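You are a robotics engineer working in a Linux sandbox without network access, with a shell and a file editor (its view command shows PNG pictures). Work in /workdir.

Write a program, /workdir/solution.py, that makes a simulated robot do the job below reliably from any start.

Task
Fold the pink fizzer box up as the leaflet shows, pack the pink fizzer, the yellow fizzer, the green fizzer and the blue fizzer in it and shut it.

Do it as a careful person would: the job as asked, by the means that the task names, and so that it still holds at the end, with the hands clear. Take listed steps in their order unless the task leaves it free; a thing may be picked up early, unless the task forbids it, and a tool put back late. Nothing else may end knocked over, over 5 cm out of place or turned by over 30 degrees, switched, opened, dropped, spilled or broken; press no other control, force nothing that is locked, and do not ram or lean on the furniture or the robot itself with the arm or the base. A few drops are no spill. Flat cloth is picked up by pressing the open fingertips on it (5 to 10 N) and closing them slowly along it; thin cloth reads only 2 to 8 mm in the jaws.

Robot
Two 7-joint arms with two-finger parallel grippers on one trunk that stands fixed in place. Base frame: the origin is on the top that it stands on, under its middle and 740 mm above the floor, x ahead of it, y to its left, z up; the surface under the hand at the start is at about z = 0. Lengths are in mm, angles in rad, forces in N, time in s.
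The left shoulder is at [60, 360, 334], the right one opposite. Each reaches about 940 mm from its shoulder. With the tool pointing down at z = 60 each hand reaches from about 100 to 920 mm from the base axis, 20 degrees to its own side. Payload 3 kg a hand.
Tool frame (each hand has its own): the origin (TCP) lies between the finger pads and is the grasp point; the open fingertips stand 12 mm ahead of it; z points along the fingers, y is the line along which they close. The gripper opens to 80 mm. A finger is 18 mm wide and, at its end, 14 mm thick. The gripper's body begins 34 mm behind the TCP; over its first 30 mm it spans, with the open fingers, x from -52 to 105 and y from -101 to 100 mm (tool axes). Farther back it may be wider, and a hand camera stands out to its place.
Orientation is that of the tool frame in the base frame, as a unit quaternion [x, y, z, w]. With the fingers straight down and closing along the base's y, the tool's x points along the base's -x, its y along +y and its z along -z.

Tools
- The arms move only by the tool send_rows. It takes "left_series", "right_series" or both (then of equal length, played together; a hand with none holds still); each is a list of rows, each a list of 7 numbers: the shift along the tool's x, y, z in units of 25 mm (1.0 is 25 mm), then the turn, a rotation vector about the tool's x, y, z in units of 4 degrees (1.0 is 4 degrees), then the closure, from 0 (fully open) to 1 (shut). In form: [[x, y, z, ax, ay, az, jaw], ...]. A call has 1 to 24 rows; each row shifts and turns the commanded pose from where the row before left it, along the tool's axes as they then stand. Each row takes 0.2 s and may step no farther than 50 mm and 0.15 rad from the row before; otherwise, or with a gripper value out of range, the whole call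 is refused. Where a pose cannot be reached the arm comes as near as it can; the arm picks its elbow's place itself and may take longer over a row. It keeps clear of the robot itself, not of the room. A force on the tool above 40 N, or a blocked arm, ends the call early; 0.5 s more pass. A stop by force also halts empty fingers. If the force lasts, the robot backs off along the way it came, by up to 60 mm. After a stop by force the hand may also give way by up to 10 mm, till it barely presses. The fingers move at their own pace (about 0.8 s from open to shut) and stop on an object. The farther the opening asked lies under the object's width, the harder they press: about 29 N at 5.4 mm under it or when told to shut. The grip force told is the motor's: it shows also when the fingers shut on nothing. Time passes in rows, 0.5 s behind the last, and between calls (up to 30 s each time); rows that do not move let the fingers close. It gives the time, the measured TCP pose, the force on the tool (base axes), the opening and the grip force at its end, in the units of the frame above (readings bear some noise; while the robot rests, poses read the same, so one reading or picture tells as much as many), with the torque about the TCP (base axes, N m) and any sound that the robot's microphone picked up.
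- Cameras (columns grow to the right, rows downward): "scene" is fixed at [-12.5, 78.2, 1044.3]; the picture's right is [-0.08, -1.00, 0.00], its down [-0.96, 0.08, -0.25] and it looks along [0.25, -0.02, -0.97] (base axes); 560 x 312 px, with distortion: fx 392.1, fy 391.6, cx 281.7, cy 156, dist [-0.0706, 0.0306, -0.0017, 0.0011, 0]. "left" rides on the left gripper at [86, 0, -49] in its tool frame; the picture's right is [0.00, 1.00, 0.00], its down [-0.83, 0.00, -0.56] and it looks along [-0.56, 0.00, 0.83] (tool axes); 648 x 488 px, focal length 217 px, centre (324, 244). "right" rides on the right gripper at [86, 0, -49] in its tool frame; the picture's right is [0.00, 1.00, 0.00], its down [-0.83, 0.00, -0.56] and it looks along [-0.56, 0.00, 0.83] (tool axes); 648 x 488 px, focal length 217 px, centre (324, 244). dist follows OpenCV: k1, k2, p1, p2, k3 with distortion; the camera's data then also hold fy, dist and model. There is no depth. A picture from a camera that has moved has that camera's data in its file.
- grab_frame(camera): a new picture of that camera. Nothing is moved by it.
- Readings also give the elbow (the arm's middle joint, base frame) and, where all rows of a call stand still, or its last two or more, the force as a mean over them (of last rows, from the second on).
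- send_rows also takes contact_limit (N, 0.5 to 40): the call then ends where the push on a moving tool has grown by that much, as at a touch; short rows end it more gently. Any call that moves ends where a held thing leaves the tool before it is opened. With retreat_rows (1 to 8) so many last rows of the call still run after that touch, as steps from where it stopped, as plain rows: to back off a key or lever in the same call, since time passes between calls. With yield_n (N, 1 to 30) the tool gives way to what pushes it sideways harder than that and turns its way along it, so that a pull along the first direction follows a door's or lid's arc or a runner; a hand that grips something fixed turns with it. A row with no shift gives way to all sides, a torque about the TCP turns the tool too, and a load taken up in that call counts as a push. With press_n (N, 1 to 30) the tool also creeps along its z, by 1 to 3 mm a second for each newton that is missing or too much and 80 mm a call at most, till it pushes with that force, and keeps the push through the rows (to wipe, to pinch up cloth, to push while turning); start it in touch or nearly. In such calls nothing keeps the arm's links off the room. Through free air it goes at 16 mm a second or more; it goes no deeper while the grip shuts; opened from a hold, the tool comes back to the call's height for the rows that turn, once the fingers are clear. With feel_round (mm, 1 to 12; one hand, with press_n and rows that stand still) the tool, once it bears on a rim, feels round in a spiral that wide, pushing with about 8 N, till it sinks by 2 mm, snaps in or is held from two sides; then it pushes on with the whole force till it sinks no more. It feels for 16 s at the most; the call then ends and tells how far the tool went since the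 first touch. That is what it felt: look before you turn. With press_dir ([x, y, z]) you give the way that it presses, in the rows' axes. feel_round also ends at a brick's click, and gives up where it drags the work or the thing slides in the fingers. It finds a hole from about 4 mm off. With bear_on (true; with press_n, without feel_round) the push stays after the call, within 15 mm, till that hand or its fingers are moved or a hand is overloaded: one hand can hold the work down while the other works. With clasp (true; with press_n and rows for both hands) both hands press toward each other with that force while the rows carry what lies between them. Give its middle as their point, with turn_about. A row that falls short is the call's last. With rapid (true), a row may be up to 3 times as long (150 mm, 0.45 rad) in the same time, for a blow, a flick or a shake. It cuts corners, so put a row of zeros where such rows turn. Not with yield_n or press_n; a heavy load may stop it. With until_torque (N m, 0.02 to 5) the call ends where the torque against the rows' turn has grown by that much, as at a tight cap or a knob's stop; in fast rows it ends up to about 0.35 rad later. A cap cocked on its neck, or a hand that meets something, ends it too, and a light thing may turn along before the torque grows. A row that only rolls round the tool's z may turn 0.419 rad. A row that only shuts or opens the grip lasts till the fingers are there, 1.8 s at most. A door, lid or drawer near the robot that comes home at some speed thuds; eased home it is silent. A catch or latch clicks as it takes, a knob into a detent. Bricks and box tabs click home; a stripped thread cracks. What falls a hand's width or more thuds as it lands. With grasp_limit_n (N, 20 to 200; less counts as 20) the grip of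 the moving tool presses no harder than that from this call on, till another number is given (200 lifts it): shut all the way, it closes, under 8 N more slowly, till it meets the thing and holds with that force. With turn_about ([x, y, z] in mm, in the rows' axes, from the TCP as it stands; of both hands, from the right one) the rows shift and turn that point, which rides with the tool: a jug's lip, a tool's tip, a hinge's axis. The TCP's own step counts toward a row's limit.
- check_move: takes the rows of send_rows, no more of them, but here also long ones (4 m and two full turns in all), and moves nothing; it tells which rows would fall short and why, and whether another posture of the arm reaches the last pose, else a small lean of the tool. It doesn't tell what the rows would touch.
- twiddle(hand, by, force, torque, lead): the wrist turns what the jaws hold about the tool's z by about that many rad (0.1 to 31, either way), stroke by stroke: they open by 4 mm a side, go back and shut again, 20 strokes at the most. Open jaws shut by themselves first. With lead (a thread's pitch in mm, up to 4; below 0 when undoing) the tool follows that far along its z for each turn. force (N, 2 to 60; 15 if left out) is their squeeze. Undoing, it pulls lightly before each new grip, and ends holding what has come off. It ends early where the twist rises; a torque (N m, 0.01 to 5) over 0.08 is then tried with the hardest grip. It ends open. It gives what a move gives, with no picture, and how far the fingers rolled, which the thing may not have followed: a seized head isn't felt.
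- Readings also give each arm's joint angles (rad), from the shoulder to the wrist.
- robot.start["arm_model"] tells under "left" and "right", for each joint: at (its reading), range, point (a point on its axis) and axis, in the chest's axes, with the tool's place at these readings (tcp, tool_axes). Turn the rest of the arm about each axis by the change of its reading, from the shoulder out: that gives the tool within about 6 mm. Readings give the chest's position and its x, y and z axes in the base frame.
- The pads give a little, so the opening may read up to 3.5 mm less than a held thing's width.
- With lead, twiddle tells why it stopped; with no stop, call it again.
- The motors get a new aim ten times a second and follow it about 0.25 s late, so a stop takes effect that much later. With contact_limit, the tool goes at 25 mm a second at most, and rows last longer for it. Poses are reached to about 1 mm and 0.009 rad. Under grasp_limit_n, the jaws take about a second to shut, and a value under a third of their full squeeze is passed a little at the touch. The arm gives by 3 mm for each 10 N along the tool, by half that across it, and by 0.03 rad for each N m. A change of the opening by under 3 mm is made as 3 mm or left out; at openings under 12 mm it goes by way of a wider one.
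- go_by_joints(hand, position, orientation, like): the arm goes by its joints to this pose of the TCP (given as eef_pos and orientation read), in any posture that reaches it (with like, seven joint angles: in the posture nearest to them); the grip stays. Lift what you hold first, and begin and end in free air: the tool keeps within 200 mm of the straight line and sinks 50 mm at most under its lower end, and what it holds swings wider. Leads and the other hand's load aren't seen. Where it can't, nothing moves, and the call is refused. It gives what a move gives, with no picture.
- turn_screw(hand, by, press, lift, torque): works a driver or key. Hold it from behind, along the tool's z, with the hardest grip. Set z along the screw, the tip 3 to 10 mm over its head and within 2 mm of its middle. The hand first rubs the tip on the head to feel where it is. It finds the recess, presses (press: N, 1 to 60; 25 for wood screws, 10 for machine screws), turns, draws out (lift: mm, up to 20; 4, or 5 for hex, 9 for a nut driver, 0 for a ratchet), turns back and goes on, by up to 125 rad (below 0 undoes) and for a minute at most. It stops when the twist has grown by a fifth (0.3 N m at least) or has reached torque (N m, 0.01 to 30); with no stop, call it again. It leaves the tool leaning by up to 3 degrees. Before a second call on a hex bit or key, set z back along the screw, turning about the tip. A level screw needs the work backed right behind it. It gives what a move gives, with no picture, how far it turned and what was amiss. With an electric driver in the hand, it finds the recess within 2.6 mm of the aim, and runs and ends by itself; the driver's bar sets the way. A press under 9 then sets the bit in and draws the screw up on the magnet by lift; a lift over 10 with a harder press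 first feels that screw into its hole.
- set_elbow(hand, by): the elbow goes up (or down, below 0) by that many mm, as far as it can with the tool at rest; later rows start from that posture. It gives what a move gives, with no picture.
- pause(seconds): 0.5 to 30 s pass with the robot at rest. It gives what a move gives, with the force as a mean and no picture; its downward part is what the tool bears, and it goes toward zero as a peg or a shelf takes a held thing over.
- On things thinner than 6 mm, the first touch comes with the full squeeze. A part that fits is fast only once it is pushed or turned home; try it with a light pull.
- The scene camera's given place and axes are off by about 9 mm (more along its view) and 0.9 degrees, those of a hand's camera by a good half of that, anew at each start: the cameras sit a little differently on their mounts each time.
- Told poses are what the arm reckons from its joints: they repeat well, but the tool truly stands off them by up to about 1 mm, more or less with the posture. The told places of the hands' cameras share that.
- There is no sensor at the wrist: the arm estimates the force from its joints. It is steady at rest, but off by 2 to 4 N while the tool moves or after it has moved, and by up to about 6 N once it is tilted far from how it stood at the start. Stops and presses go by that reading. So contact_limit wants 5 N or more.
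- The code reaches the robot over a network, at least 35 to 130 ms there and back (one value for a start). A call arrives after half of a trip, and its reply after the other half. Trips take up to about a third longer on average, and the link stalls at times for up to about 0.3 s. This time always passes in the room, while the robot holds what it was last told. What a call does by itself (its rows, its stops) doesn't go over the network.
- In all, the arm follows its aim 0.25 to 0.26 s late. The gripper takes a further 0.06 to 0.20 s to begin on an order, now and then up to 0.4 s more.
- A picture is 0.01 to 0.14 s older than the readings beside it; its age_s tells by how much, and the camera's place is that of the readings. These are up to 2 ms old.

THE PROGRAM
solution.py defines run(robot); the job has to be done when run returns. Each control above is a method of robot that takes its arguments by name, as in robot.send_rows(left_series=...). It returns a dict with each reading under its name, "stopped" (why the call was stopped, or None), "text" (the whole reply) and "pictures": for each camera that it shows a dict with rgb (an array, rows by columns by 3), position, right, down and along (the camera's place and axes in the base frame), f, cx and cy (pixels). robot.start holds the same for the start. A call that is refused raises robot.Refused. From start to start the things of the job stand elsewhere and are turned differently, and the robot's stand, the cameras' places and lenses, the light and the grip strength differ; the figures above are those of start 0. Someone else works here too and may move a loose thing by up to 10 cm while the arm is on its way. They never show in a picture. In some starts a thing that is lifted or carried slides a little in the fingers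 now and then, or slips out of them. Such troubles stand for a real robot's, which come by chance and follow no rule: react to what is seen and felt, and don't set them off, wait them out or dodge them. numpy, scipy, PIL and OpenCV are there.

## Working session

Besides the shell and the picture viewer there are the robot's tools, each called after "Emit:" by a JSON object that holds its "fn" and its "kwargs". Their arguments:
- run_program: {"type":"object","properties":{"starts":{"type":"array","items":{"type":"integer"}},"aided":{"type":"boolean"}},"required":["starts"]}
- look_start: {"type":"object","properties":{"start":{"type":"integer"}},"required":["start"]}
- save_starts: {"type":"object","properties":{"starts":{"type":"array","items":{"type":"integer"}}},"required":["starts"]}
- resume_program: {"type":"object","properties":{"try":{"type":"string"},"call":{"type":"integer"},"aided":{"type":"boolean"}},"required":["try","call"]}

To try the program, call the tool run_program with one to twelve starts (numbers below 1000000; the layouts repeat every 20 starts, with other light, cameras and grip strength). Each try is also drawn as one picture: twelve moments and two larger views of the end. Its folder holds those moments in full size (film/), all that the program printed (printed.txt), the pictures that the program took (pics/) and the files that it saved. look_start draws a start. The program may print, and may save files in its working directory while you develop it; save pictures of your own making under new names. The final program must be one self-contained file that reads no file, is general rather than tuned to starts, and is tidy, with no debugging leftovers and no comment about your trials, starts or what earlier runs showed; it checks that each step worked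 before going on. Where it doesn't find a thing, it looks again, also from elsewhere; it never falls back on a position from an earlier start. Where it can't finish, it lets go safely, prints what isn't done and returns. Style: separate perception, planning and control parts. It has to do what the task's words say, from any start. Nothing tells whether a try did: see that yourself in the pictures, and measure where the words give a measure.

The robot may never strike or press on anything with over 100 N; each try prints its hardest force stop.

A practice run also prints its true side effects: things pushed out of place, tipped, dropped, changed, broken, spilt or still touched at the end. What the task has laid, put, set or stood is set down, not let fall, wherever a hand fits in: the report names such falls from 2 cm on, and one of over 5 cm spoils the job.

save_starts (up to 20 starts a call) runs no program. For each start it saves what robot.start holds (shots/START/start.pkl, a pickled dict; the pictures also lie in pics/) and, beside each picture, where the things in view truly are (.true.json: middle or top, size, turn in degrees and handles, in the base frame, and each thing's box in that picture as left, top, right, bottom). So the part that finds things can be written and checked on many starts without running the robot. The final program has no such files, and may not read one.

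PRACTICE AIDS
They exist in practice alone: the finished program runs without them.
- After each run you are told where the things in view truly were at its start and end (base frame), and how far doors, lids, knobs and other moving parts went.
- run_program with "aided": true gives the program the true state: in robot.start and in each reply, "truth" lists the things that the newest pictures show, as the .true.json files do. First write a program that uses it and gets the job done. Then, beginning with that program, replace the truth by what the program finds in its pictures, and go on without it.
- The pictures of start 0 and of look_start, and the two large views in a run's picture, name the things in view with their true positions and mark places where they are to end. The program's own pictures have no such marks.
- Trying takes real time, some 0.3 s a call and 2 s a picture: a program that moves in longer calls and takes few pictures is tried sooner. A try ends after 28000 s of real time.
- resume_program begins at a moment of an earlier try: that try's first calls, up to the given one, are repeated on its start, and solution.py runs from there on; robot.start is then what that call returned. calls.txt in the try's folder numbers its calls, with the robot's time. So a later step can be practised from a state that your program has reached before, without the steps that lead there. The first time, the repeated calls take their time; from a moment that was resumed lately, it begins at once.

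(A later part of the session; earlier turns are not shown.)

```bash
cd /workdir && cat src/30_planning.py
```

```text
# ======================================================================================
# Planning: which hand does what and in which posture, and where the box should lie
# ======================================================================================

TRAVEL_HEIGHT = 250.0
WATCH = {"left": tool_at((350, 130, TRAVEL_HEIGHT), 90, -15),
         "right": tool_at((400, -220, TRAVEL_HEIGHT), -90, -15)}
SURVEY = [{hand: tool_at((x, y * side - 20, 340), camera * side, -18) for hand, side in OWN_SIDE.items()}
          for x, y, camera in ((400, 230, 180), (380, 190, 90), (410, 200, 10))]
ASIDE = {hand: tool_at((330, 330 * side, 400), 90 * side) for hand, side in OWN_SIDE.items()}
AWAY = {hand: tool_at((340, 640 * side, 400), 90 * side) for hand, side in OWN_SIDE.items()}

# Until the table has been seen, its far part counts as taken up to the leaflet's height.
UNSEEN = [(x, y, z) for y in range(-700, 800, 25) for x in range(500, 701, 25)
          for z in np.arange(LEAFLET[2], 600 if x == 700 else 270, 25)]


class Trouble(Exception):
    """A step could not be planned or did not go as planned."""


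def manners(spins=(0, 180), leans=(0,)):
    """Ways of holding the hand, turned and leant about its fingertips, that do the same work."""
    return [Pose((0, 0, TIP - 6.5 * abs(sind(lean))), turn(UP, spin) @ turn((0, 1, 0), lean))
            @ Pose((0, 0, -TIP)) for spin in spins for lean in leans]


def held(pose, manner):
    return (pose @ manner).opened(pose.width)


def entry_over(hand, pose, alone):
    """Where a hand travels to before it comes down to a pose: above it, and away from the shoulders."""
    x, y, z = pose.p * (1, OWN_SIDE[hand], 1)
    if z >= TRAVEL_HEIGHT:
        return pose
    inward = np.clip(255 - np.hypot(x - 60, y + 360), 25, 75) * OWN_SIDE[hand]
    return pose.raised_to(TRAVEL_HEIGHT).moved(alone * np.clip(280 - x, 0, 90), inward)


@dataclass
class Role:
    """One hand's part in a step: its key poses, in a frame that is fixed to the box."""

    frame: Pose
    keys: list
    manners: list = field(default_factory=manners)
    hand_gap: float = 10.0      # how near this hand may come to the other hand


@dataclass
class Course:
    """One way for one arm to play a role."""

    hand: str
    manner: Pose
    entry: Pose
    posture: np.ndarray     # at the entry
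    spheres: np.ndarray     # by pose: the entry, halfway down, then the role's keys
    merit: float


def goals_of(cast):
    return {course.hand: (course.entry, course.posture) for course in cast}


def arm_gaps(first, second, hand_gap=np.inf):
    """The least gap between two arms for each pair of their sphere sets.

    The two hands themselves don't count as long as they stay `hand_gap` apart.
    """
    a, b = first.reshape(-1, 3), second.reshape(-1, 3)
    squares = (a * a).sum(1)[:, None] + (b * b).sum(1) - 2 * a @ b.T
    count, links = len(Arm.RADII), len(Arm.LINKS)
    gaps = np.sqrt(np.abs(squares)).reshape(-1, count, len(b) // count, count)
    gaps -= (Arm.RADII[:, None] + Arm.RADII)[:, None]
    hands = gaps[:, links:, :, links:]
    hands[hands > hand_gap] = np.inf
    return gaps.min(1).min(-1).reshape(first.shape[:-2] + second.shape[:-2])


class Planner:
    def __init__(self, start):
        self.arms = {hand: Arm(hand, start) for hand in HANDS}
        self.watching = {hand: self.easy_posture(hand, WATCH[hand]) for hand in HANDS}
        self.aside = {hand: self.easy_posture(hand, ASIDE[hand]) for hand in HANDS}
        self.failed = []        # courses that the robot could not follow
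        self.set_obstacles(UNSEEN)

    def set_obstacles(self, points):
        """Takes the surface points of all that must not be touched; adds the trunk."""
        self.obstacles = cKDTree(np.vstack([points, TRUNK]))
        self.idle = {hand: [replace(course, merit=course.merit - 60 * i)
                            for i, pose in enumerate((WATCH, ASIDE, AWAY))
                            for course in self.courses(hand, [pose[hand]], [Pose()])] for hand in HANDS}

    def clearance(self, spheres):
        distance = self.obstacles.query(spheres, distance_upper_bound=120)[0]
        return (distance - Arm.RADII).min(-1)

    def courses(self, hand, keys, choices, spare=0, alone=True):
        """The best ways for an arm to go through these poses, in any of these manners."""
        arm, entry = self.arms[hand], entry_over(hand, keys[0], alone)
        starts = []
        for manner in choices:
            if any(course.hand == hand and np.linalg.norm(course.entry.p - entry.p) < 20
                   and np.linalg.norm(spin_between(course.entry, held(entry, manner))) < 0.1
                   for course in self.failed):
                continue
            q = arm.postures(held(entry, manner), 90)
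            q = q[(abs(q[:, 0] - 0.8) < 1.7) & (abs(q[:, 2]) < 1.3) & (abs(q[:, 4]) < 1.75)
                  & (arm.margin(q) > 0.22 + 0.02 * spare)]
            starts += [(manner, posture) for posture in q[::1 + len(q) // 8]]
        if not starts:
            return []
        poses = [entry, Pose((entry.p + keys[0].p) / 2, entry.R)] + keys
        offsets = np.array([manner.p for manner, _ in starts])
        track = [np.array([posture for _, posture in starts])]
        for a, b in zip(poses, poses[1:]):
            track.append(arm.follow(track[-1], b.apply(offsets) - a.apply(offsets), spin_between(a, b)))
        track = np.array(track)
        spheres = arm.spheres(track).astype(np.float32)
        margin, room = arm.margin(track).min(0), self.clearance(spheres).min(0)
        heights = (spheres[..., 2] - Arm.RADII).min(0)
        good = ((margin > 0.12 + 0.07 * spare) & (room > 8 + 6 * spare)
                & (abs(np.diff(track, axis=0)).max((0, 2)) < 1.6) & (arm.reserve(track).min(0) > 0.1)
                & ((arm.slack(track) > 0.04) | (abs(track[..., 2]) < 0.9)).all(0)
                & (heights[:, :len(Arm.LINKS)].min(1) > 55) & (heights[:, :-2].min(1) > 5))
        merit = (100 * np.minimum(margin, 0.4) + 0.6 * np.minimum(room, 40)
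                 + 100 * np.minimum(arm.slack(track).min(0), 0) - 8 * abs(track[..., [2, 4]]).max(0).sum(1))
        return [Course(hand, manner, held(entry, manner), posture, spheres[:, i], merit[i])
                for i, (manner, posture) in enumerate(starts) if good[i]]

    def cast(self, frame, roles, spare=0):
        """Gives each role a hand and a posture. Returns the two hands' courses, or None.

        The higher `spare`, the more room has to be left to spare.
        """
        casts, hand_gap = [], min(role.hand_gap for role in roles)
        keys = [[frame @ role.frame @ key for key in role.keys] for role in roles]
        for hand in HANDS:
            if len(roles) > 1 and (keys[0][0].p[1] - keys[1][0].p[1]) * OWN_SIDE[hand] < -140:
                continue
            firsts = self.courses(hand, keys[0], roles[0].manners, spare, len(roles) == 1)
            seconds = firsts and (self.idle[OTHER[hand]] if len(roles) == 1 else
                                  self.courses(OTHER[hand], keys[1], roles[1].manners, spare, False))
            if not seconds:
                continue
            a, b = (np.array([course.spheres for course in courses]) for courses in (firsts, seconds))
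            gaps = np.min([arm_gaps(a[:, i], b[:, i], hand_gap) for i in (0, 1, 2, -1)], 0)
            merit = np.add.outer(*([course.merit for course in courses] for courses in (firsts, seconds)))
            hope = np.where(gaps < 12 + 8 * spare, -np.inf, merit + np.minimum(gaps, 70))
            for index in np.argsort(-hope, None)[:min(12, np.isfinite(hope).sum())]:
                i, j = np.unravel_index(index, hope.shape)
                gap = min(gaps[i, j], arm_gaps(a[i, 2:], b[j, 2:], hand_gap).min())
                if gap >= 12 + 8 * spare:
                    casts.append((merit[i, j] + min(gap, 70), (firsts[i], seconds[j])))
        for _, cast in sorted(casts, key=lambda entry: -entry[0])[:4]:
            if self.route(self.watching, goals_of(cast))[1] > 3:
                return cast
        return None

    def suits(self, box, step, spare):
        """Whether a step can be done where the box lies. If it can be had, the place should also
        leave the box room to give way, and be near a station before the first fold."""
        if spare > 0.7 and (self.obstacles.query(box.edge_points(10))[0].min() < 15
                            or max(box.folds.values()) < 10 and apart(box.place, *step.stations) > 100 - 40 * spare):
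            return False
        return self.cast(box.frame, step.roles(box), spare) is not None

    def way_up(self, now, rises):
        """The shifts by which the hands best rise by so much, away from all that is near."""
        sideways = np.array([0 * UP] + [length * heading(azimuth) for length in (35, 80)
                                        for azimuth in range(0, 360, 45)])
        shifts = {hand: sideways * (rises[hand] > 0) + rises[hand] * UP for hand in HANDS}
        postures = {hand: np.tile(now[hand], (len(sideways), 1)) for hand in HANDS}
        merit = np.add.outer(*[0.1 * (sideways[:, 1] * OWN_SIDE[hand]).clip(None, 0)
                               - 0.1 * np.linalg.norm(sideways, axis=1) for hand in HANDS])
        for _ in range(4):
            spheres, room = [], []
            for hand, arm in self.arms.items():
                postures[hand] = arm.follow(postures[hand], shifts[hand] / 4)
                spheres.append(arm.spheres(postures[hand]))
                shoulder = np.linalg.norm(spheres[-1] - self.arms[OTHER[hand]].shoulder, axis=2) - Arm.RADII
                joints = np.min([arm.margin(postures[hand]), 0.1 + arm.slack(postures[hand]),
                                 arm.reserve(postures[hand])], 0)
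                room.append(np.min([self.clearance(spheres[-1]), shoulder.min(1) - 130, 200 * joints], 0))
            least = np.minimum(arm_gaps(*spheres), np.minimum.outer(*room))
            merit -= 0.1 * np.maximum(0, 35 - least) ** 2
        best = np.unravel_index(merit.argmax(), merit.shape)
        return {hand: shifts[hand][i] for hand, i in zip(HANDS, best)}

    def way_out(self, now, goals):
        """The straight shift of one hand that does most to clear the route to `goals`, and that hand."""
        shifts = np.array([length * heading(azimuth) + rise * UP for length in (70, 160)
                           for azimuth in range(0, 360, 45) for rise in (-40, 60)])
        rated = []
        for hand, arm in self.arms.items():
            still, track = self.arms[OTHER[hand]].spheres(now[OTHER[hand]]), [np.tile(now[hand], (len(shifts), 1))]
            for _ in range(6):
                track.append(arm.follow(track[-1], shifts / 6))
            spheres = arm.spheres(np.array(track))
            gaps = np.minimum(arm_gaps(spheres, still), self.clearance(spheres))
            good = ((gaps[1:] > np.minimum(gaps[0], 15)).all(0) & (spheres[-1, :, -1, 2] > 190)
                    & (np.min([limit(track[-1]) for limit in (arm.margin, arm.slack, arm.reserve)], 0) > 0.1))
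            for shift, posture in zip(shifts[good], track[-1][good]):
                gap = self.route({**now, hand: posture}, goals)[1]
                rated.append((min(gap, 15) + 0.1 * shift[1] * OWN_SIDE[hand], hand, shift))
        return max(rated, key=lambda entry: entry[0], default=(0, HANDS[0], 30 * UP))[1:]

    def easy_posture(self, hand, pose):
        """The posture for a pose in free air with the elbow upright."""
        q = self.arms[hand].postures(pose, 300)
        q = q[(abs(q[:, 0] - 0.8) < 1.9) & (self.arms[hand].margin(q) > 0.22)]
        if not len(q):
            raise Trouble("a pose is out of reach")
        return q[np.argmin(abs(q[:, 2]) + 0.3 * abs(q[:, 4]))]

    def route(self, now, goals, barred=()):
        """Orders the joint moves to `goals` (hand: pose and posture), stepping aside if need be.

        The first move is to none of the `barred` poses. Returns the moves and the least gap.
        """
        direct = [(hand, *goal) for hand, goal in goals.items()]
        aside = [(hand, ASIDE[hand], self.aside[hand]) for hand in goals]
        best = (), -np.inf
        for count in range(len(aside) + 1):
            for first, then in itertools.product(itertools.permutations(aside, count),
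                                                 itertools.permutations(direct)):
                state, least = dict(now), -np.inf if (first + then)[0][1] in barred else np.inf
                for hand, _, posture in first + then:
                    swept = self.arms[hand].spheres(np.linspace(state[hand], posture, 16)[1:])
                    still = self.arms[OTHER[hand]].spheres(state[OTHER[hand]])
                    least = min(least, arm_gaps(swept, still).min(), self.clearance(swept).min())
                    state[hand] = posture
                if least > best[1]:
                    best = first + then, least
            if best[1] > 8:
                break
        return best


def plan_grasps(planner, centre, around, rim, spare):
    """The best few grasps of a fizzer: within an arm's reach, and clear of the points around it.

    The tray's rim is so low that a finger may also come to stand on it.
    """
    around, rim, rated = cKDTree(around), cKDTree(rim), []
    fingers = [(0, sign * y, z) for sign in (1, -1) for y, z in ((35, TIP - 3), (41, -5), (47, -25))]
    for camera, lean in itertools.product(range(0, 360, 15), (0, 16, -16, -30)):
        grasp = tool_at(centre - (3.5 - 0.06 * abs(lean)) * UP, camera, lean, width=56)
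        body = around.query(grasp.apply([bead for _, bead, _ in Arm.HAND[:-2]]))[0]
        room = min(around.query(grasp.apply(fingers))[0].min() - 10,
                   (body - Arm.RADII[len(Arm.LINKS):-2]).min() + 6)
        if room > 8 * spare - 2:
            merits = [course.merit for hand in HANDS for course in
                      planner.courses(hand, [grasp.raised_to(60), grasp.raised_to(80)], [Pose()], spare)]
            if merits:
                rated.append((max(merits) + 6 * min(room, 7) - 0.8 * abs(lean)
                              + 3 * np.clip(rim.query(grasp.apply(fingers))[0].min(), 9, 17), grasp))
    grasps = []
    for _, grasp in sorted(rated, key=lambda entry: -entry[0]):
        if all(grasp.R[:, 0] @ other.R[:, 0] < 0.7 for other in grasps):
            grasps.append(grasp)
    return grasps[:4]


class Floor:
    """The room that the blank has on the table, by its place (x, y, yaw)."""

    LOW, CELL, SHAPE = np.array([-200, -800, 0]), np.array([10, 10, 5]), (110, 170, 72)

    def __init__(self, obstacles, box, margin):
        """Below zero, `margin` lets the blank brush past things. What it covers already counts as free."""
        points, cell = box.placed((0, 0, 0)).edge_points(25), self.CELL[0]
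        covers = [np.unique(np.rint(points @ turn(UP, yaw)[:2].T / cell).astype(int), axis=0)
                  for yaw in range(0, 360, self.CELL[2])]
        taken = np.zeros(self.SHAPE[:2], np.uint8)
        taken[self.cells(obstacles[obstacles[:, 2] < 70])[:2]] = 1
        if margin < 0:
            taken = cv2.erode(np.uint8(ndimage.binary_fill_holes(cv2.dilate(taken, disc(2)))), disc(3))
        i, j, k = self.cells(box.place)
        cv2.fillConvexPoly(taken, cv2.convexHull(np.int32(covers[k][:, ::-1] + (j, i))), 0)
        distance = np.pad(ndimage.distance_transform_edt(1 - taken) * cell, 32)
        self.room = np.dstack([np.min([distance[i:i + self.SHAPE[0], j:j + self.SHAPE[1]] for i, j in cover + 32], 0)
                               for cover in covers])
        self.margin = max(margin, cell)

    def cells(self, places):
        i, j, k = np.moveaxis(np.rint((places - self.LOW) / self.CELL).astype(int), -1, 0)
        return i.clip(0, self.SHAPE[0] - 1), j.clip(0, self.SHAPE[1] - 1), k % self.SHAPE[2]

    def explore(self, place, stations, ways, barred, depth=6):
        """Searches breadth first where the blank gets by sliding along parts of the ways.

        It goes on from the places nearest to the `stations` and from a sample of the others.
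        `ways` holds shifts in the blank's own frame, by way and stride; `barred` holds places, each
        with a mask of the shifts that can't be made near it. Returns the places found and, for
        each, the way and stride of all its slides.
        """
        places, paths, found, trails = np.array([place], float), np.zeros((1, 0, 2), int), [], []
        seen = np.zeros(np.array(self.SHAPE) // 2, bool)
        for _ in range(depth):
            x, y, yaw = places.T[..., None, None]
            ends = np.stack([x + cosd(yaw) * ways[..., 0] - sind(yaw) * ways[..., 1],
                             y + sind(yaw) * ways[..., 0] + cosd(yaw) * ways[..., 1],
                             yaw + ways[..., 2]], -1)
            least = np.minimum(self.margin, self.room[self.cells(places)])[:, None, None]
            clear = np.minimum.accumulate(self.room[self.cells(ends)] >= least, -1)
            clear &= (abs(ends[..., 0] - 360) < 160) & (abs(ends[..., 1]) < 330)
            for near, mask in barred:
                clear[apart(places, near) < (45 if found else 1)] &= ~mask
            stride, origin, way = np.nonzero(np.moveaxis(clear, 2, 0))
            cells = np.ravel_multi_index(np.array(self.cells(ends[origin, way, stride])) // 2, seen.shape)
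            cells, new = np.unique(cells, return_index=True)
            new = new[~seen.flat[cells]]
            seen.flat[cells] = True
            places = ends[origin[new], way[new], stride[new]]
            paths = np.hstack([paths[origin[new]], np.c_[way, stride][new, None]])
            found.append(places)
            trails += list(paths)
            order, beam = np.argsort(apart(places, *stations)), 600000 // ways.size
            order = np.r_[order[:beam], order[beam::1 + len(order) // beam]]
            places, paths = places[order], paths[order]
        return np.vstack(found), trails


def plan_slide(planner, floor, box, steps, slides, spare, patience):
    """The first of the slides that lead to a place where the arms have room for one of the steps, or None.

    It tries so many places at the most, beginning at the steps' stations.
    """
    def playable(slide, at, way=np.zeros((1, 3))):
        return planner.cast(at.frame, replace(slide, way=way).roles(at), min(spare, 0)) is not None

    def roomy(place):
        if apart(place, *cramped) < 12 + 0.25 * len(cramped) or len(cramped) > patience:
            return False
        if any(planner.suits(box.placed(place), step, spare + 0.6) for step in steps):
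            return True
        cramped.append(place)
        return False

    def snag_in(trail):
        at, mask = box, np.zeros(ways.shape[:2], bool)
        for way, stride in trail:
            if not playable(slides[way], at, ways[way, :stride + 1]):
                mask[way, 2 * stride // 3:] = True
                if not playable(slides[way], at):
                    mask[[slide.spot is slides[way].spot for slide in slides]] = True
                return at.place, mask
            at = at.slid(ways[way, stride])
        return None

    ways, stations, cramped, barred = np.array([slide.way for slide in slides]), steps[0].stations, [box.place], []
    while len(barred) < 60:
        places, trails = floor.explore(box.place, stations, ways, barred)
        cost = [70 * len(trail) for trail in trails] + 0.25 * apart(places, box.place) + apart(places, *stations)
        clear = floor.room[floor.cells(places)] >= floor.margin
        best = next((i for i in np.argsort(cost) if clear[i] and roomy(places[i])), None)
        if best is None:
            break
        barred.append(snag_in(trails[best]))
        if barred[-1] is None:
            way, stride = trails[best][0]
            log('   slide',way,stride,'to',places[best],'in',len(trails[best]),'tested',len(cramped),len(barred),'level',spare,floor.margin)  # DEV
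            return replace(slides[way], way=ways[way, :min(stride + 1, 16)])
    return None


def plan_move(planner, box, steps, kinds):
    """One of the steps, or else a slide of the box that makes room for them; with less to spare if need be."""
    for spare, margin, patience in ((0.8, 22, 40), (0.8, 10, 40), (0, 10, 200), (-0.7, -10, 300)):
        for step in steps:
            if planner.suits(box, step, spare):
                return step
        floor = Floor(planner.obstacles.data, box, margin)
        for slides in filter(None, [kind.choices(box) for kind in kinds]):
            slide = plan_slide(planner, floor, box, steps, slides, spare, patience)
            if slide:
                return slide
    raise Trouble("no place was found where the arms have room")
```

```bash
cd /workdir && cat src/40_control.py src/60_job.py
```

```text
# ======================================================================================
# Control: the two hands, driven by poses
# ======================================================================================

STIFFNESS = 2.6     # N for each mm by which a hand is aimed into what it touches


class Halted(Trouble):
    """A move ended early."""


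def row_between(start, goal):
    """The row that takes a hand from one aim to the next."""
    return np.r_[(goal.p - start.p) @ start.R / 25, np.degrees(spin_between(start, goal)) @ start.R / 4,
                 np.clip(1 - goal.width / WIDE, 0, 1)].tolist()


class Drive:
    """Turns poses in the base frame into the robot's calls and keeps its readings."""

    def __init__(self, robot):
        self.robot, self.reading, self.heard = robot, robot.start, ""
        self.aims = {hand: self.pose(hand) for hand in HANDS}

    def pose(self, hand):
        return Pose(self.reading[f"{hand}_eef_pos"],
                    Rotation.from_quat(self.reading[f"{hand}_orientation"]).as_matrix(),
                    self.reading[f"{hand}_width"])

    def force(self, hand):
        return np.array(self.reading[f"{hand}_ft_force"])

    def postures(self):
        return {hand: np.array(self.reading[f"{hand}_joint angles"]) for hand in HANDS}

    def picture(self, camera):
        return self.robot.grab_frame(camera=camera)["pictures"][camera]

    def move(self, paths, step=40.0, despite=("blocked",), **options):
        """Takes each hand through its poses, `step` mm a row, and goes on `despite` some stops."""
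        aims, restarts = self._subdivide(paths, step), 0
        while aims:
            batch, done = [dict(self.aims)] + aims[:24], 24
            self.aims.update(batch[-1])
            try:
                self._call(self.robot.send_rows, **options,
                           **{f"{hand}_series": [row_between(a[hand], b[hand]) for a, b in zip(batch, batch[1:])]
                              for hand in paths})
            except Halted as halt:
                row, restarts = re.match(r"stopped in row (\d+)", str(halt)), restarts + 1
                if not row or restarts > 5 or not any(words in str(halt) for words in despite):
                    raise
                done = int(row[1]) - 1
            aims = self._subdivide({hand: [aim[hand] for aim in aims[done:]] for hand in paths}, step)

    def _subdivide(self, paths, step):
        """The hands' aims row by row; they keep in step with each other."""
        aims = [self.aims]
        for goals in zip(*paths.values()):
            legs = [(hand, aims[-1][hand], goal) for hand, goal in zip(paths, goals)]
            count = int(np.ceil(max(max(np.linalg.norm(goal.p - start.p) / step,
                                        np.linalg.norm(spin_between(start, goal)) / 0.13, 1)
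                                    for _, start, goal in legs) - 1e-6))
            for part in np.arange(1, count + 1) / count:
                aims.append({hand: start.toward(goal, part) for hand, start, goal in legs})
        return aims[1:]

    def by_joints(self, hand, pose, posture):
        if abs(self.postures()[hand] - posture).max() > 0.02:
            self.aims[hand] = pose.opened(self.aims[hand].width)
            self._call(self.robot.go_by_joints, hand=hand, position=pose.p.tolist(),
                       orientation=Rotation.from_matrix(pose.R).as_quat().tolist(),
                       like=posture.tolist())

    def wait(self, seconds):
        self._call(self.robot.pause, seconds=seconds)

    def _call(self, control, **arguments):
        try:
            self.reading = control(**arguments)
            self.heard += self.reading["text"]
            stop = self.reading["stopped"]
            shortfall = next((line for line in self.reading["text"].splitlines() if "out of reach" in line), "")
        except self.robot.Refused as refusal:
            stop, shortfall = f"refused: {refusal}", ""
        for hand in HANDS:
            if stop and "out of reach" not in stop:
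                aim = self.pose(hand)
            else:
                aim = self._true_aim(hand, f"{hand} hand" in shortfall)
            self.aims[hand] = aim.opened(self.aims[hand].width)
        if shortfall or stop:
            raise Halted(shortfall or stop)

    def _true_aim(self, hand, fell_short):
        """The robot may cut rows short without a word. That shows as a lag that no force explains."""
        aim, pose, force = self.aims[hand], self.pose(hand), self.force(hand)
        load = np.linalg.norm(force)
        if (not fell_short and np.linalg.norm(pose.p - aim.p) < 2.5 + load / 2
                and np.degrees(np.linalg.norm(spin_between(pose, aim))) < 2 + load / 5):
            return aim
        log('   resync', hand, pose.p - aim.p, force, '%.1f' % np.degrees(np.linalg.norm(spin_between(pose, aim))))  # DEV
        return pose.moved(*-force * (1 - 3 / max(load, 3)) / STIFFNESS)


@dataclass(eq=False)
class Hand:
    """A hand as a step sees it: in the frame of its role, whatever the manner in which it is held."""

    drive: Drive
    name: str
    frame: Pose
    manner: Pose

    def outward(self, pose):
        return held(self.frame @ pose, self.manner)

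    def inward(self, pose):
        return held(self.frame.inverse() @ pose, self.manner.inverse())

    @property
    def aim(self):
        return self.inward(self.drive.aims[self.name])

    @property
    def pose(self):
        return self.inward(self.drive.pose(self.name))

    @property
    def force(self):
        return self.frame.R.T @ self.drive.force(self.name)

    def go(self, *poses, **options):
        together({self: poses}, **options)

    def grip(self, width):
        self.go(self.aim.opened(width))

    def skim(self, poses, **options):
        """Goes through poses just above the table, and a little higher if a finger catches on it."""
        try:
            self.go(*poses, **options)
        except Halted as halt:
            if "force" not in str(halt):
                raise
            reached = np.argmin([np.linalg.norm(pose.p - self.pose.p) for pose in poses])
            self.go(self.aim.moved(z=2), *[pose.moved(z=1) for pose in poses[reached:]], **options)

    def touch(self, pose, force=6):
        """Goes down toward a pose until something bears the hand. Returns the height that is left."""
        try:
            self.go(pose, step=2, contact_limit=force)
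        except Halted as halt:
            if "left the tool" in str(halt):
                raise
        return self.pose.p[2] - pose.p[2]

    def press(self, pose, force):
        """Comes down to a pose in touch and bears on it."""
        self.go(pose.moved(z=14), step=25)
        idle = self.force[2]
        self.go(pose.moved(z=-0.6 * force / STIFFNESS), step=3)
        missing = force - (self.force[2] - idle)
        if missing > 0.85 * force:
            raise Trouble("the hand found nothing to bear on")
        self.go(self.aim.moved(z=-missing / STIFFNESS), step=2)


def together(paths, **options):
    drive = next(iter(paths)).drive
    drive.move({hand.name: [hand.outward(pose) for pose in poses]
                for hand, poses in paths.items()}, **options)


# ======================================================================================
# The job
# ======================================================================================

RAISE_LID = [RaiseWall("back wall", word) for word in HANDS]
SHUT = [Shut(word) for word in HANDS]
# The stages in the leaflet's order. Within a stage, a group comes after the groups before it.
FOLDING = {
    "the sides are not folded up":
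        [[FoldAgainstStop(f"{word} side", f"{OTHER[word]} side", (148, 81, 72), (320, -188, 176), (320, -180, 2))
          for word in HANDS]],
    "the ears are not turned in": [FoldEar.choices()],
    "the front wall is not latched":
        [[RaiseWall("front wall", word) for word in HANDS], [RollFront(word) for word in HANDS]],
    "the lid's wings and flap are not folded":
        [[FoldAgainstStop(f"{word} lid wing", f"{OTHER[word]} lid wing", (161, 88, 87), (322, 0, 175))
          for word in HANDS] + [FoldAgainstStop("lid flap", "front wall", (96, 62, 40), (345, -60, 190))]],
}
MOST_TRIES, MOST_MOVES = 7, 40


class Job:
    def __init__(self, robot):
        self.drive, self.planner, self.eyes = Drive(robot), Planner(robot.start), Eyes()
        self.tries, self.set_down, self.false_alarm = Counter(), set(), False

    def travel(self, goals):
        """Takes the arms through free air to `goals`, by another route where one is refused."""
        barred = []
        for _ in range(8):
            moves, gap = self.planner.route(self.drive.postures(), goals, barred)
            if gap < -8:
                hand, shift = self.planner.way_out(self.drive.postures(), goals)
                log('   way out', hand, shift, '%.0f' % gap)  # DEV
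                with suppress(Halted):
                    self.drive.move({hand: [self.drive.aims[hand].moved(*shift)]}, step=25)
                barred = []
                continue
            try:
                for hand, pose, posture in moves:
                    self.drive.by_joints(hand, pose, posture)
                return
            except Halted:
                barred.append(pose)
        raise Trouble("there is no clear way for the arms")

    def climb(self, rises):
        shifts = self.planner.way_up(self.drive.postures(), rises)
        paths = {hand: [self.drive.aims[hand].moved(*shifts[hand]).opened(WIDE)] for hand in HANDS}
        try:
            self.drive.move(paths, step=30)
        except Halted:
            for hand in HANDS:
                with suppress(Halted):
                    self.drive.move({hand: paths[hand]}, step=30)

    def let_go(self):
        """Opens the fingers wherever they may be pinching the card."""
        aims = self.drive.aims
        with suppress(Halted):
            self.drive.move({hand: [aim.opened(max(aim.width, 30))] for hand, aim in aims.items()})

    def rise(self):
        """Takes the hands straight up out of the box, then apart to the travel height."""
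        aims = self.drive.aims
        if min(aim.p[2] for aim in aims.values()) < 70:
            with suppress(Halted):
                self.drive.move({hand: [aims[hand].raised_to(75)] for hand in HANDS}, step=25)
        for _ in range(3):
            rises = {hand: max(0, TRAVEL_HEIGHT - aims[hand].p[2]) for hand in HANDS}
            if max(rises.values()) > 15:
                self.climb(rises)

    def views_from(self, poses):
        self.travel({hand: (pose, self.planner.easy_posture(hand, pose)) for hand, pose in poses.items()})
        return [self.eyes.view(hand, self.drive.picture(hand)) for hand in HANDS]

    def survey(self):
        """Looks the table over from several sides, and from farther out if something is missing."""
        with suppress(Halted):
            self.drive.move({hand: [self.drive.aims[hand].raised_to(350)] for hand in HANDS})
        views = [view for poses in SURVEY for view in self.views_from(poses)]
        for poses in (WATCH, ASIDE, AWAY):
            views += self.views_from(poses)
            if self.eyes.survey(views):
                self.planner.set_obstacles(self.eyes.obstacles)
                return
        raise Trouble("the flat box, the leaflet and the four fizzers were not all found")

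    def look(self, expected, fizzers):
        """Finds the box again, and the fizzers if asked; from elsewhere too where that isn't sure."""
        self.rise()
        views, found = [], False
        for poses in (WATCH, *SURVEY, ASIDE, AWAY):
            views += self.views_from(poses)
            if not found:
                box, sureness = self.eyes.find_box(views, expected)
                seen(box, sureness)  # DEV
                found = sureness > (0.88 if len(views) < 8 else 0.65)
                if found:
                    self.eyes.move_box(box)
            if found and (not fizzers or self.eyes.find_fizzers(views)):
                self.planner.set_obstacles(self.eyes.obstacles)
                return
        raise Trouble(f"{'a fizzer' if found else 'the box'} was not found again")

    def attempt(self, step):
        """Brings the hands to a step, plays it unless the box has been moved, and looks at what came of it."""
        box, roles = self.eyes.box, step.roles(self.eyes.box)
        cast = self.planner.cast(box.frame, roles) or self.planner.cast(box.frame, roles, -0.7)
        expected, alarm = box, False
        if not cast:
            raise Trouble(f"the arms have no room for {step.title}")
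        log('==', step.title, step.way[-1] if hasattr(step, 'way') else '', *[c.hand[0] + mn(c.manner) for c in cast])  # DEV
        try:
            self.travel(goals_of(cast))
            hands = [Hand(self.drive, course.hand, box.frame @ role.frame, course.manner)
                     for course, role in zip(cast, roles)]
            together({hand: [role.keys[0].raised_to(90)] for hand, role in zip(hands, roles)}, step=25)
            jq(self)  # DEV
            if isinstance(step, Pack):
                self.set_down.discard(step.colour)
            elif not self.false_alarm:
                alarm = not self.eyes.box_has_stayed([self.eyes.view(hand.name, self.drive.picture(hand.name))
                                                      for hand in hands])
            if not alarm:
                expected = step.outcome(box)
                step.play(box, *hands)
            if isinstance(step, Pack):
                self.set_down.add(step.colour)
        except Trouble as trouble:
            print(f"While {step.title}: {trouble}")
            log('   TROUBLE', str(trouble)[:60])  # DEV
            if re.search("out of reach|blocked|no clear way", str(trouble)):
                self.planner.failed += [course for course in cast[:len(roles)]
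                                        if f"{OTHER[course.hand]} hand" not in str(trouble)]
            self.let_go()
        self.look(expected, isinstance(step, Pack) or step in RAISE_LID)
        self.false_alarm = alarm and apart(box.place, self.eyes.box.place) < 4

    def uncover(self):
        """Frees the blank of cloth that it would otherwise drag along."""
        for again in (False, True, True):
            step, obstacles = Uncover.needed(self.eyes.box, self.eyes.fixed, again), self.eyes.obstacles
            if not step:
                return
            cloth = np.linalg.norm(obstacles - self.eyes.box.frame.apply(step.spot.p), axis=1) < 170
            self.planner.set_obstacles(obstacles[~cloth])
            self.attempt(step)
            self.survey()

    def work_off(self, due_steps):
        """Does steps, sliding the box to where there is room for them, until none is due."""
        for _ in range(MOST_MOVES):
            steps = due_steps()
            if not steps:
                return
            step = plan_move(self.planner, self.eyes.box, steps, (Drag, Shove))
            self.tries[step.title] += step in steps
            if self.tries[step.title] > MOST_TRIES:
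                break
            self.attempt(step)
        raise Trouble(f"{step.title} did not work")

    def first_due(self, groups):
        due = [[step for step in group if step.due(self.eyes.box, self.tries[step.title])] for group in groups]
        return next(filter(None, due), [])

    def due_packing(self):
        """A fizzer in the box comes first if it is in the way or was not set down there."""
        inside = [colour for colour in COLOURS if self.eyes.box.holds(self.eyes.fizzers[colour])]
        for colour in inside:
            if colour not in self.set_down or colour in Pack.misplaced(self.eyes):
                steps = Pack.choices(self.eyes, self.planner, colour)
                if steps and self.tries[steps[0].title] < MOST_TRIES - 2:
                    return steps
        waiting = [colour for colour in COLOURS if colour not in inside]
        for spare, colour in itertools.product((0, -0.7), waiting):
            steps = Pack.choices(self.eyes, self.planner, colour, spare)
            if steps:
                return steps
        if waiting:
            raise Trouble(f"no hand gets at the {waiting[0]} fizzer")
        return []


def run(robot):
    job = Job(robot)
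    stages = {lack: partial(job.first_due, groups) for lack, groups in FOLDING.items()}
    stages["the fizzers are not all packed"] = lambda: job.first_due([RAISE_LID]) or job.due_packing()
    stages["the lid is not shut"] = partial(job.first_due, [RAISE_LID, SHUT])
    try:
        resume(job, stages)  # DEV
        job.survey()
        job.uncover()
        for lack in list(stages):
            job.work_off(stages[lack])
            del stages[lack]
        print("The box is folded, packed and shut.")
    except Trouble as trouble:
        job.let_go()
        job.rise()
        print(f"Stopped, because {trouble}. Not done: {'; '.join(stages)}.")
        log('GIVE UP', trouble)  # DEV
```

```bash
cd /workdir && sed -n 1,365p src/50_steps.py
```

```text
# ======================================================================================
# The steps. Each tells whether it is due and what should come of it, gives the hands'
# roles and plays them. Poses are in the frame of a crease: x along the flat panel, z up.
# ======================================================================================

SETTING_TIME = 9.0      # s; a fold that is held this long springs back less


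def pad_at(x, z, roll=3.0, width=WIDE):
    """The outer finger's pad at a point, facing the crease."""
    return tool_at((x, 0, z), 90, 0, roll, width, (0, width / 2, TIP))


def back_at(x, z, roll=0.0, width=WIDE):
    """The inner finger's back at a point, facing the crease."""
    return tool_at((x, 0, z), 90, 0, roll, width, (0, -width / 2 - FINGER, TIP))


def flanks_at(x, z, lean=14.0, width=60.0):
    """The flanks of both fingertips at a point, facing the crease."""
    return tool_at((x, 0, z), 0, lean, 0, width, (-9, 0, TIP - 2.5))


def finger_at(x, y, z, lean):
    """The flank of one fingertip at a point, facing the crease; the hand is off to that side."""
    return tool_at((x, y, z), 0, lean, 0, WIDE, (-9, np.sign(y) * (WIDE + FINGER) / 2, TIP - 2.5))


def set_down(hand, pose):
    """Comes to a pose at the table from outside the blank, without scraping."""
    over = pose.moved(z=3)
    hand.go(over.moved(x=10, z=1), over, over, pose, step=3)


def pinch_at(y, pitch=0.0, width=0.0):
    """Both pads on an upright wall."""
    return tool_at((0, y, 16), 90, pitch, 0, width)


def take_wall(hand, pinch):
    """Comes down astride a leaning wall and pinches it upright."""
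    astride = pinch.moved(x=6).opened(54)
    hand.grip(astride.width)
    hand.go(astride.raised_to(75), astride, step=20)
    hand.go(pinch.opened(16), pinch.opened(16))
    hand.grip(0)
    if not 0.5 < hand.pose.width < 6:
        raise Trouble("the wall is not in the fingers")


def leave_wall(hand):
    hand.grip(24)
    hand.go(hand.aim.moved(x=6).opened(54), hand.aim.moved(x=6, z=4).opened(54), step=4)


@dataclass(eq=False)
class Uncover:
    """Takes cloth off the blank, while the other hand holds the blank down.

    Cloth may be hooked over the card. So it is first drawn along the edge, past the nearer corner.
    """

    spot: Pose      # on the cloth just beside the blank, with x square to the blank's edge
    again: bool     # then it is laid back no farther, so that it stays near its place
    title = "taking the cloth off the blank"
    PINCH, HOLD = tool_at((0, 0, 0), width=70), tool_at((0, 0, CARD), width=WIDE)

    @classmethod
    def needed(cls, box, clutter, again):
        """The step, if enough of the clutter's points lie on the blank's edge."""
        cloth = box.frame.inverse().apply(clutter[clutter[:, 2] < 70]) * (1, 1, 0)
        on_edge = cKDTree(Box(0, 0, 0).edge_points(3)).query(cloth)[0] < 4
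        if on_edge.sum() < (3 if again else 15):
            return None
        snag = cloth[on_edge].mean(0)
        x, y, _ = cloth[np.linalg.norm(cloth - snag, axis=1) < 110].mean(0) - snag
        return cls(on_table(*snag[:2], 90 * round(np.degrees(np.arctan2(y, x)) / 90)) @ Pose((28, 0, 0)), again)

    @property
    def way(self):
        end = (16, -8) if self.again else (40, -25)
        way = [(0, 0, 5), (-10, 35, 5), (-35, 65, 5), (-52, 140, 5), (10, 90, 30), (*end, 30), (*end, 12)]
        return np.multiply(way, (1, -np.sign(self.spot.inverse().apply(BLANK_MIDDLE)[1]), 1))

    def outcome(self, box):
        return box

    def roles(self, box):
        return [Role(self.spot, [self.PINCH.moved(*shift) for shift in self.way[::3]], manners(leans=(0, -18, 18))),
                Role(Pose(0.4 * self.spot.p - self.spot.R @ self.way[1] * (1, 1, 0)), [self.HOLD],
                     manners((0, 90, 180, 270), (-20, 20)))]

    def play(self, box, picker, holder):
        picker.go(self.PINCH.moved(z=40), step=20)
        picker.touch(self.PINCH, 8)
        holder.press(self.HOLD, 24)
        picker.go(*[picker.aim.opened(width) for width in range(60, -1, -10)])
        picker.grip(0)
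        st('  pinched', picker, holder)  # DEV
        picker.go(*[picker.aim.moved(*shift) for shift in self.way], step=5, contact_limit=18)
        st('  pulled', picker, holder)  # DEV
        picker.grip(60)


@dataclass(eq=False)
class Shove:
    """Slides the flat blank along a way, with one pad against a spot of its edge."""

    spot: Pose
    way: np.ndarray
    title = "shoving the blank to where the arms have room"
    SPOTS = ([(125, y, 0) for y in (-55, -15, 20, 54)] + [(123, 88, 0), (123, -92, 0)]
             + [(112, 178, 0), (112, 220, 0), (97, 243, 70), (0, 290, 90), (45, 290, 90),
                (0, -167, -90), (45, -170, -90), (99, -128, -90)])

    @classmethod
    def choices(cls, box):
        """For each spot that lies flat, the way that the blank takes when it is pushed inward there."""
        centre, gyration, stride = BLANK_MIDDLE, 145.0, 12.0
        shoves, edges = [], cKDTree(box.placed((0, 0, 0)).edge_points(2))
        for x, y, azimuth in cls.SPOTS + [(-x, y, 180 - a) for x, y, a in cls.SPOTS if x]:
            spot = on_table(x, y, azimuth)
            inward = -heading(azimuth)
            lever = np.cross(spot.p - centre, inward)[2]
            advance = stride / (1 + (lever / gyration) ** 2)
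            spin = np.degrees(advance * lever / gyration**2)
            middle, way = centre, []
            for yaw in spin * np.arange(1, 23):
                middle = middle + turn(UP, yaw - spin / 2) @ inward * advance
                way.append([*(middle - turn(UP, yaw) @ centre)[:2], yaw])
            if edges.query(spot.p)[0] < 4.5:
                shoves.append(cls(spot, np.array(way)))
        return shoves

    def outcome(self, box):
        return box.slid(self.way[-1])

    @property
    def stroke(self):
        return [on_table(*place) @ self.spot @ pad_at(0, 1.0) for place in self.way]

    def roles(self, box):
        stroke = self.stroke
        return [Role(Pose(), [self.spot @ pad_at(8, 1), stroke[len(stroke) // 2], stroke[-1]])]

    def play(self, box, hand):
        hand.go(self.spot @ pad_at(8, 14), step=25)
        hand.go(self.spot @ pad_at(6, 1.0), step=3)
        hand.skim(self.stroke, step=7)
        st('  shoved', hand)  # DEV
        hand.go(self.stroke[-1] @ Pose((0, 5, -2)))


@dataclass(eq=False)
class Drag:
    """Slides the box along a way by one of its raised sides."""

    side: str
    spot: Pose
    way: np.ndarray
    title = "dragging the box to where the arms have room"

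    @classmethod
    def choices(cls, box):
        """Once the lid is raised, the hand keeps clear of it and above the fizzers."""
        offsets, z = ((-20,), 9) if box.folds["back wall"] > 20 else ((25, -25), 0)
        spots = [(f"{word} side", pinch_at(-y * side).moved(z=z)) for y in offsets for word, side in OWN_SIDE.items()]
        shifts = np.array([shift for shift in itertools.product(range(-2, 3), repeat=3)
                           if np.gcd.reduce(shift) == 1])
        shifts = shifts / np.linalg.norm(shifts, axis=1)[:, None] * (18, 18, 6)
        return [cls(side, spot, np.outer(np.arange(1, 17), shift))
                for side, spot in spots if box.folds[side] > 50 for shift in shifts]

    def outcome(self, box):
        return box.slid(self.way[-1])

    @property
    def stroke(self):
        frame = BLANK[self.side].frame
        return [frame.inverse() @ on_table(*place) @ frame @ self.spot for place in self.way]

    def roles(self, box):
        stroke = self.stroke
        return [Role(BLANK[self.side].frame, [self.spot, stroke[len(stroke) // 2], stroke[-1]])]

    def play(self, box, hand):
        take_wall(hand, self.spot)
        hand.go(*[pose.moved(z=2) for pose in self.stroke], self.stroke[-1])
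        st('  dragged', hand)  # DEV
        hand.frame = hand.frame @ self.stroke[-1] @ self.spot.inverse()
        leave_wall(hand)


class FoldAgainstStop:
    """Folds an outer panel far over, while the other hand stops the blank's opposite edge.

    Nothing fits under a flat panel. So a pad is first pushed hard against its edge and
    draws it up by friction, while the other finger keeps the rest down. That leaves the
    edge high enough for the pad to get behind it and to take it round the crease.
    """

    PUSH, BEAR = 28.0, 4.0
    FLAT, STARTED, PRISE, HALFWAY = 7.0, 12.0, 32.0, 52.0

    def __init__(self, name, opposite, angles, *stations):
        """`angles` tells how far to fold, where the panel should then stay, and how much will do."""
        self.name, self.opposite, self.length, self.stations = name, opposite, BLANK[name].length, stations
        self.overfold, self.staying, self.enough = angles
        self.title = f"folding the {name} up"

    def outcome(self, box):
        return box.folded({self.name: self.staying if box.folds[self.opposite] >= self.STARTED else 21.0})

    def due(self, box, tries):
        folds = box.folds
        if any(folds[name] > 25 for name in CREASES if BLANK[name].parent == self.name):
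            return False
        if folds[self.opposite] < self.STARTED:
            return folds[self.name] < self.STARTED
        return folds[self.name] < self.enough - 3 * max(0, tries - 2)

    def prising(self, angle, reach=0.0, level=0.0):
        """The pad against the cut edge of the panel when that is bent by `angle`."""
        roll = -np.degrees((self.length * sind(min(angle, 25)) - CARD) / (WIDE + FINGER))
        return pad_at(self.length * cosd(angle) + reach, level + self.length * sind(angle), roll)

    def folding(self, angle):
        """The pad behind the panel's edge; it is aimed deeper by what the arms give."""
        roll = np.interp(angle, (70, 135), (5, 20))
        give = np.interp(angle, (25, 50, 125, 150), (18, 10, 7, 0))
        slope = min(90 - roll, 90) if angle < 90 - roll else angle
        x = self.length * cosd(angle) + CARD / 2 * sind(angle) - 9 * cosd(slope)
        z = self.length * sind(angle) + CARD / 2 * (1 - cosd(angle)) - 9 * sind(slope)
        return pad_at(x - give, max(z, 4), roll, 40)

    def stopping(self, box):
        """The other hand above its place, as a stop while prising, and while folding."""
        panel, opposite, fold = BLANK[self.name], BLANK[self.opposite], box.folds[self.opposite]
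        if fold > 35:
            return [flanks_at(opposite.length * cosd(min(fold, 70)) + 14, 16),
                    flanks_at(4, 6.5, 4), flanks_at(4, 9)]
        span = np.linalg.norm(panel.frame.p - opposite.frame.p) + self.length + opposite.length
        edge = opposite.length * (cosd(fold) + 0.38 * sind(fold))
        place = back_at(edge + 2, -1.3 if fold < self.STARTED else 2, -1,
                        np.clip(2 * (275 - span), 16, WIDE))
        return [place.moved(x=14, z=14), place, place]

    def drift(self, box):
        """How far a half-raised opposite panel pushes the blank away from the stop."""
        fold = box.folds[self.opposite]
        return 1.2 * max(0, BLANK[self.opposite].length * cosd(fold) - 7) * (fold > 35)

    def roles(self, box):
        above, firm, leaning = self.stopping(box)
        drift = self.drift(box)
        worker = Role(BLANK[self.name].frame, [self.folding(max(box.folds[self.name], 12)).moved(x=30 + drift),
                                               self.folding(90), self.folding(self.overfold)],
                      manners(leans=(0, -18, 18)))
        stop = Role(BLANK[self.opposite].frame, [above, leaning],
                    manners([0] if box.folds[self.opposite] > 35 else [0, 180]), hand_gap=-40)
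        if box.folds[self.name] < self.FLAT:
            worker.keys[:1] = self.prising(0, 12 + drift, 2), self.prising(self.PRISE)
            worker.manners = manners()
            stop.keys.insert(1, firm)
        return [worker, stop]

    def play(self, box, worker, stop):
        above, firm, leaning = self.stopping(box)
        together({worker: [self.roles(box)[0].keys[0].moved(z=12)], stop: [above]}, step=20)
        if box.folds[self.name] < self.FLAT:
            self.prise(worker, stop, firm, self.drift(box))
        set_down(stop, leaning)
        start = max(box.folds[self.name], 12)
        end = self.overfold if box.folds[self.opposite] >= self.STARTED else self.HALFWAY
        arc = [self.folding(angle) for angle in np.arange(end, start - 3, -7)]
        behind = self.folding(start).moved(x=26 + self.drift(box))
        worker.go(behind.moved(x=4, z=12), behind, step=4)
        worker.go(*arc[::-1], step=6)
        if end == self.overfold:
            worker.drive.wait(SETTING_TIME)
        st('  fold', worker, stop, pt=(0, 20, 12))  # DEV
        worker.go(*arc[:len(arc) // 2], arc[len(arc) // 2].moved(x=15), step=12)
        stop.go(leaning.moved(z=5), leaning.moved(z=5), above)

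    def prise(self, hand, stop, place, least_drift):
        pad, risen = (0, WIDE / 2, TIP), 0.0
        for drift in least_drift + np.array([0, 2, 4]):
            set_down(stop, place)
            hand.go(self.prising(0, 9 + drift, 4), self.prising(0, 8 + drift, -1.5), step=3)
            table = level = top = hand.pose.apply(pad)[2]
            reach = -14.0
            for _ in range(6):
                hand.go(self.prising(0, reach, level - self.BEAR / STIFFNESS), step=1.5)
                if hand.force[0] > self.PUSH - 3:
                    break
                reach -= min(8.0, 2 * (self.PUSH - hand.force[0]) / STIFFNESS)
                level -= 0.7 * (self.BEAR - hand.force[2]) / STIFFNESS
            st('  push %.0f %.1f' % (reach, level), hand, pt=pad)  # DEV
            if hand.pose.apply(pad)[0] < self.length - 35:
                raise Trouble(f"the pad slid over the {self.name}")
            for angles in (np.linspace(0, 24, 14), np.linspace(26, self.PRISE, 4)):
                with suppress(Halted):
                    hand.go(*[self.prising(angle, reach, level) for angle in angles])
                st('  up', hand, pt=pad)  # DEV
                top = hand.pose.apply(pad)[2] if hand.force[0] > self.PUSH / 2 else top
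            stop.go(place.moved(z=3), step=2)
            hand.go(self.prising(self.PRISE, 8, 12), step=4)
            st('  prised')  # DEV
            risen += top - table
            if risen > 0.42 * self.length:
                return
        raise Trouble(f"the {self.name} slipped off the pad")


class FoldEar:
    """Sweeps an ear in with shut fingers, while the other hand holds the far end down.

    The hand turns with the ear. The fingers' sloping backs would tilt the side inward and
    dig the ear's corner into the blank; their flanks don't.
    """

    stations = [(320, -160, 188)]

    def __init__(self, name, spot):
        self.name, self.title = name, f"turning the {name} in"
        self.hold = Role(Pose(), [tool_at((*spot, CARD), width=WIDE)], manners((0, 90, 180, 270), (-18, 18)))
        self.overfold, self.staying, self.enough = (136, 85, 74) if "front" in name else (143, 90, 86)

    @classmethod
    def choices(cls):
        return [cls(name, (x * np.sign(BLANK[name].crease[0]), y)) for name in CREASES if "ear" in name
                for x, y in ((-45, 227), (0, 199) if "front" in name else (-25, -112))]

    def outcome(self, box):
        return box.folded({self.name: self.staying})

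    def due(self, box, tries):
        return box.folds[self.name] < self.enough - 3 * tries

    def sweep(self, box):
        ear, poses = BLANK[self.name], []
        mirror = np.array([*np.sign(ear.crease), 1])
        for angle in np.linspace(-16, self.overfold, 22):
            side = box.folds[ear.parent] + np.interp(angle, (0, 20, 60), (0, 4, -2))
            radius, height = (np.interp(angle, (40, 110), ends) for ends in ((42, 35), (13, 21)))
            root = np.array([81.5 + 38 * cosd(side), 70.7, height])
            point = root + radius * heading(90 + angle) + 15 * heading(angle)
            x, y, _ = heading(np.clip(angle, 5, 65)) * mirror
            poses.append(tool_at(point * mirror, np.degrees(np.arctan2(y, x)), width=0))
        return poses

    def roles(self, box):
        return [Role(Pose(), self.sweep(box)[::7]), self.hold]

    def play(self, box, worker, holder):
        holder.press(*self.hold.keys, 16)
        sweep = self.sweep(box)
        worker.go(sweep[0].raised_to(75), *sweep, step=25)
        worker.drive.wait(SETTING_TIME)
        st('  ear', worker, holder)  # DEV
        worker.go(*sweep[:10:-2])


class RaiseWall:
    """One hand lifts the box by a side, so that the other gets under the far end of a wall's strip."""
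```

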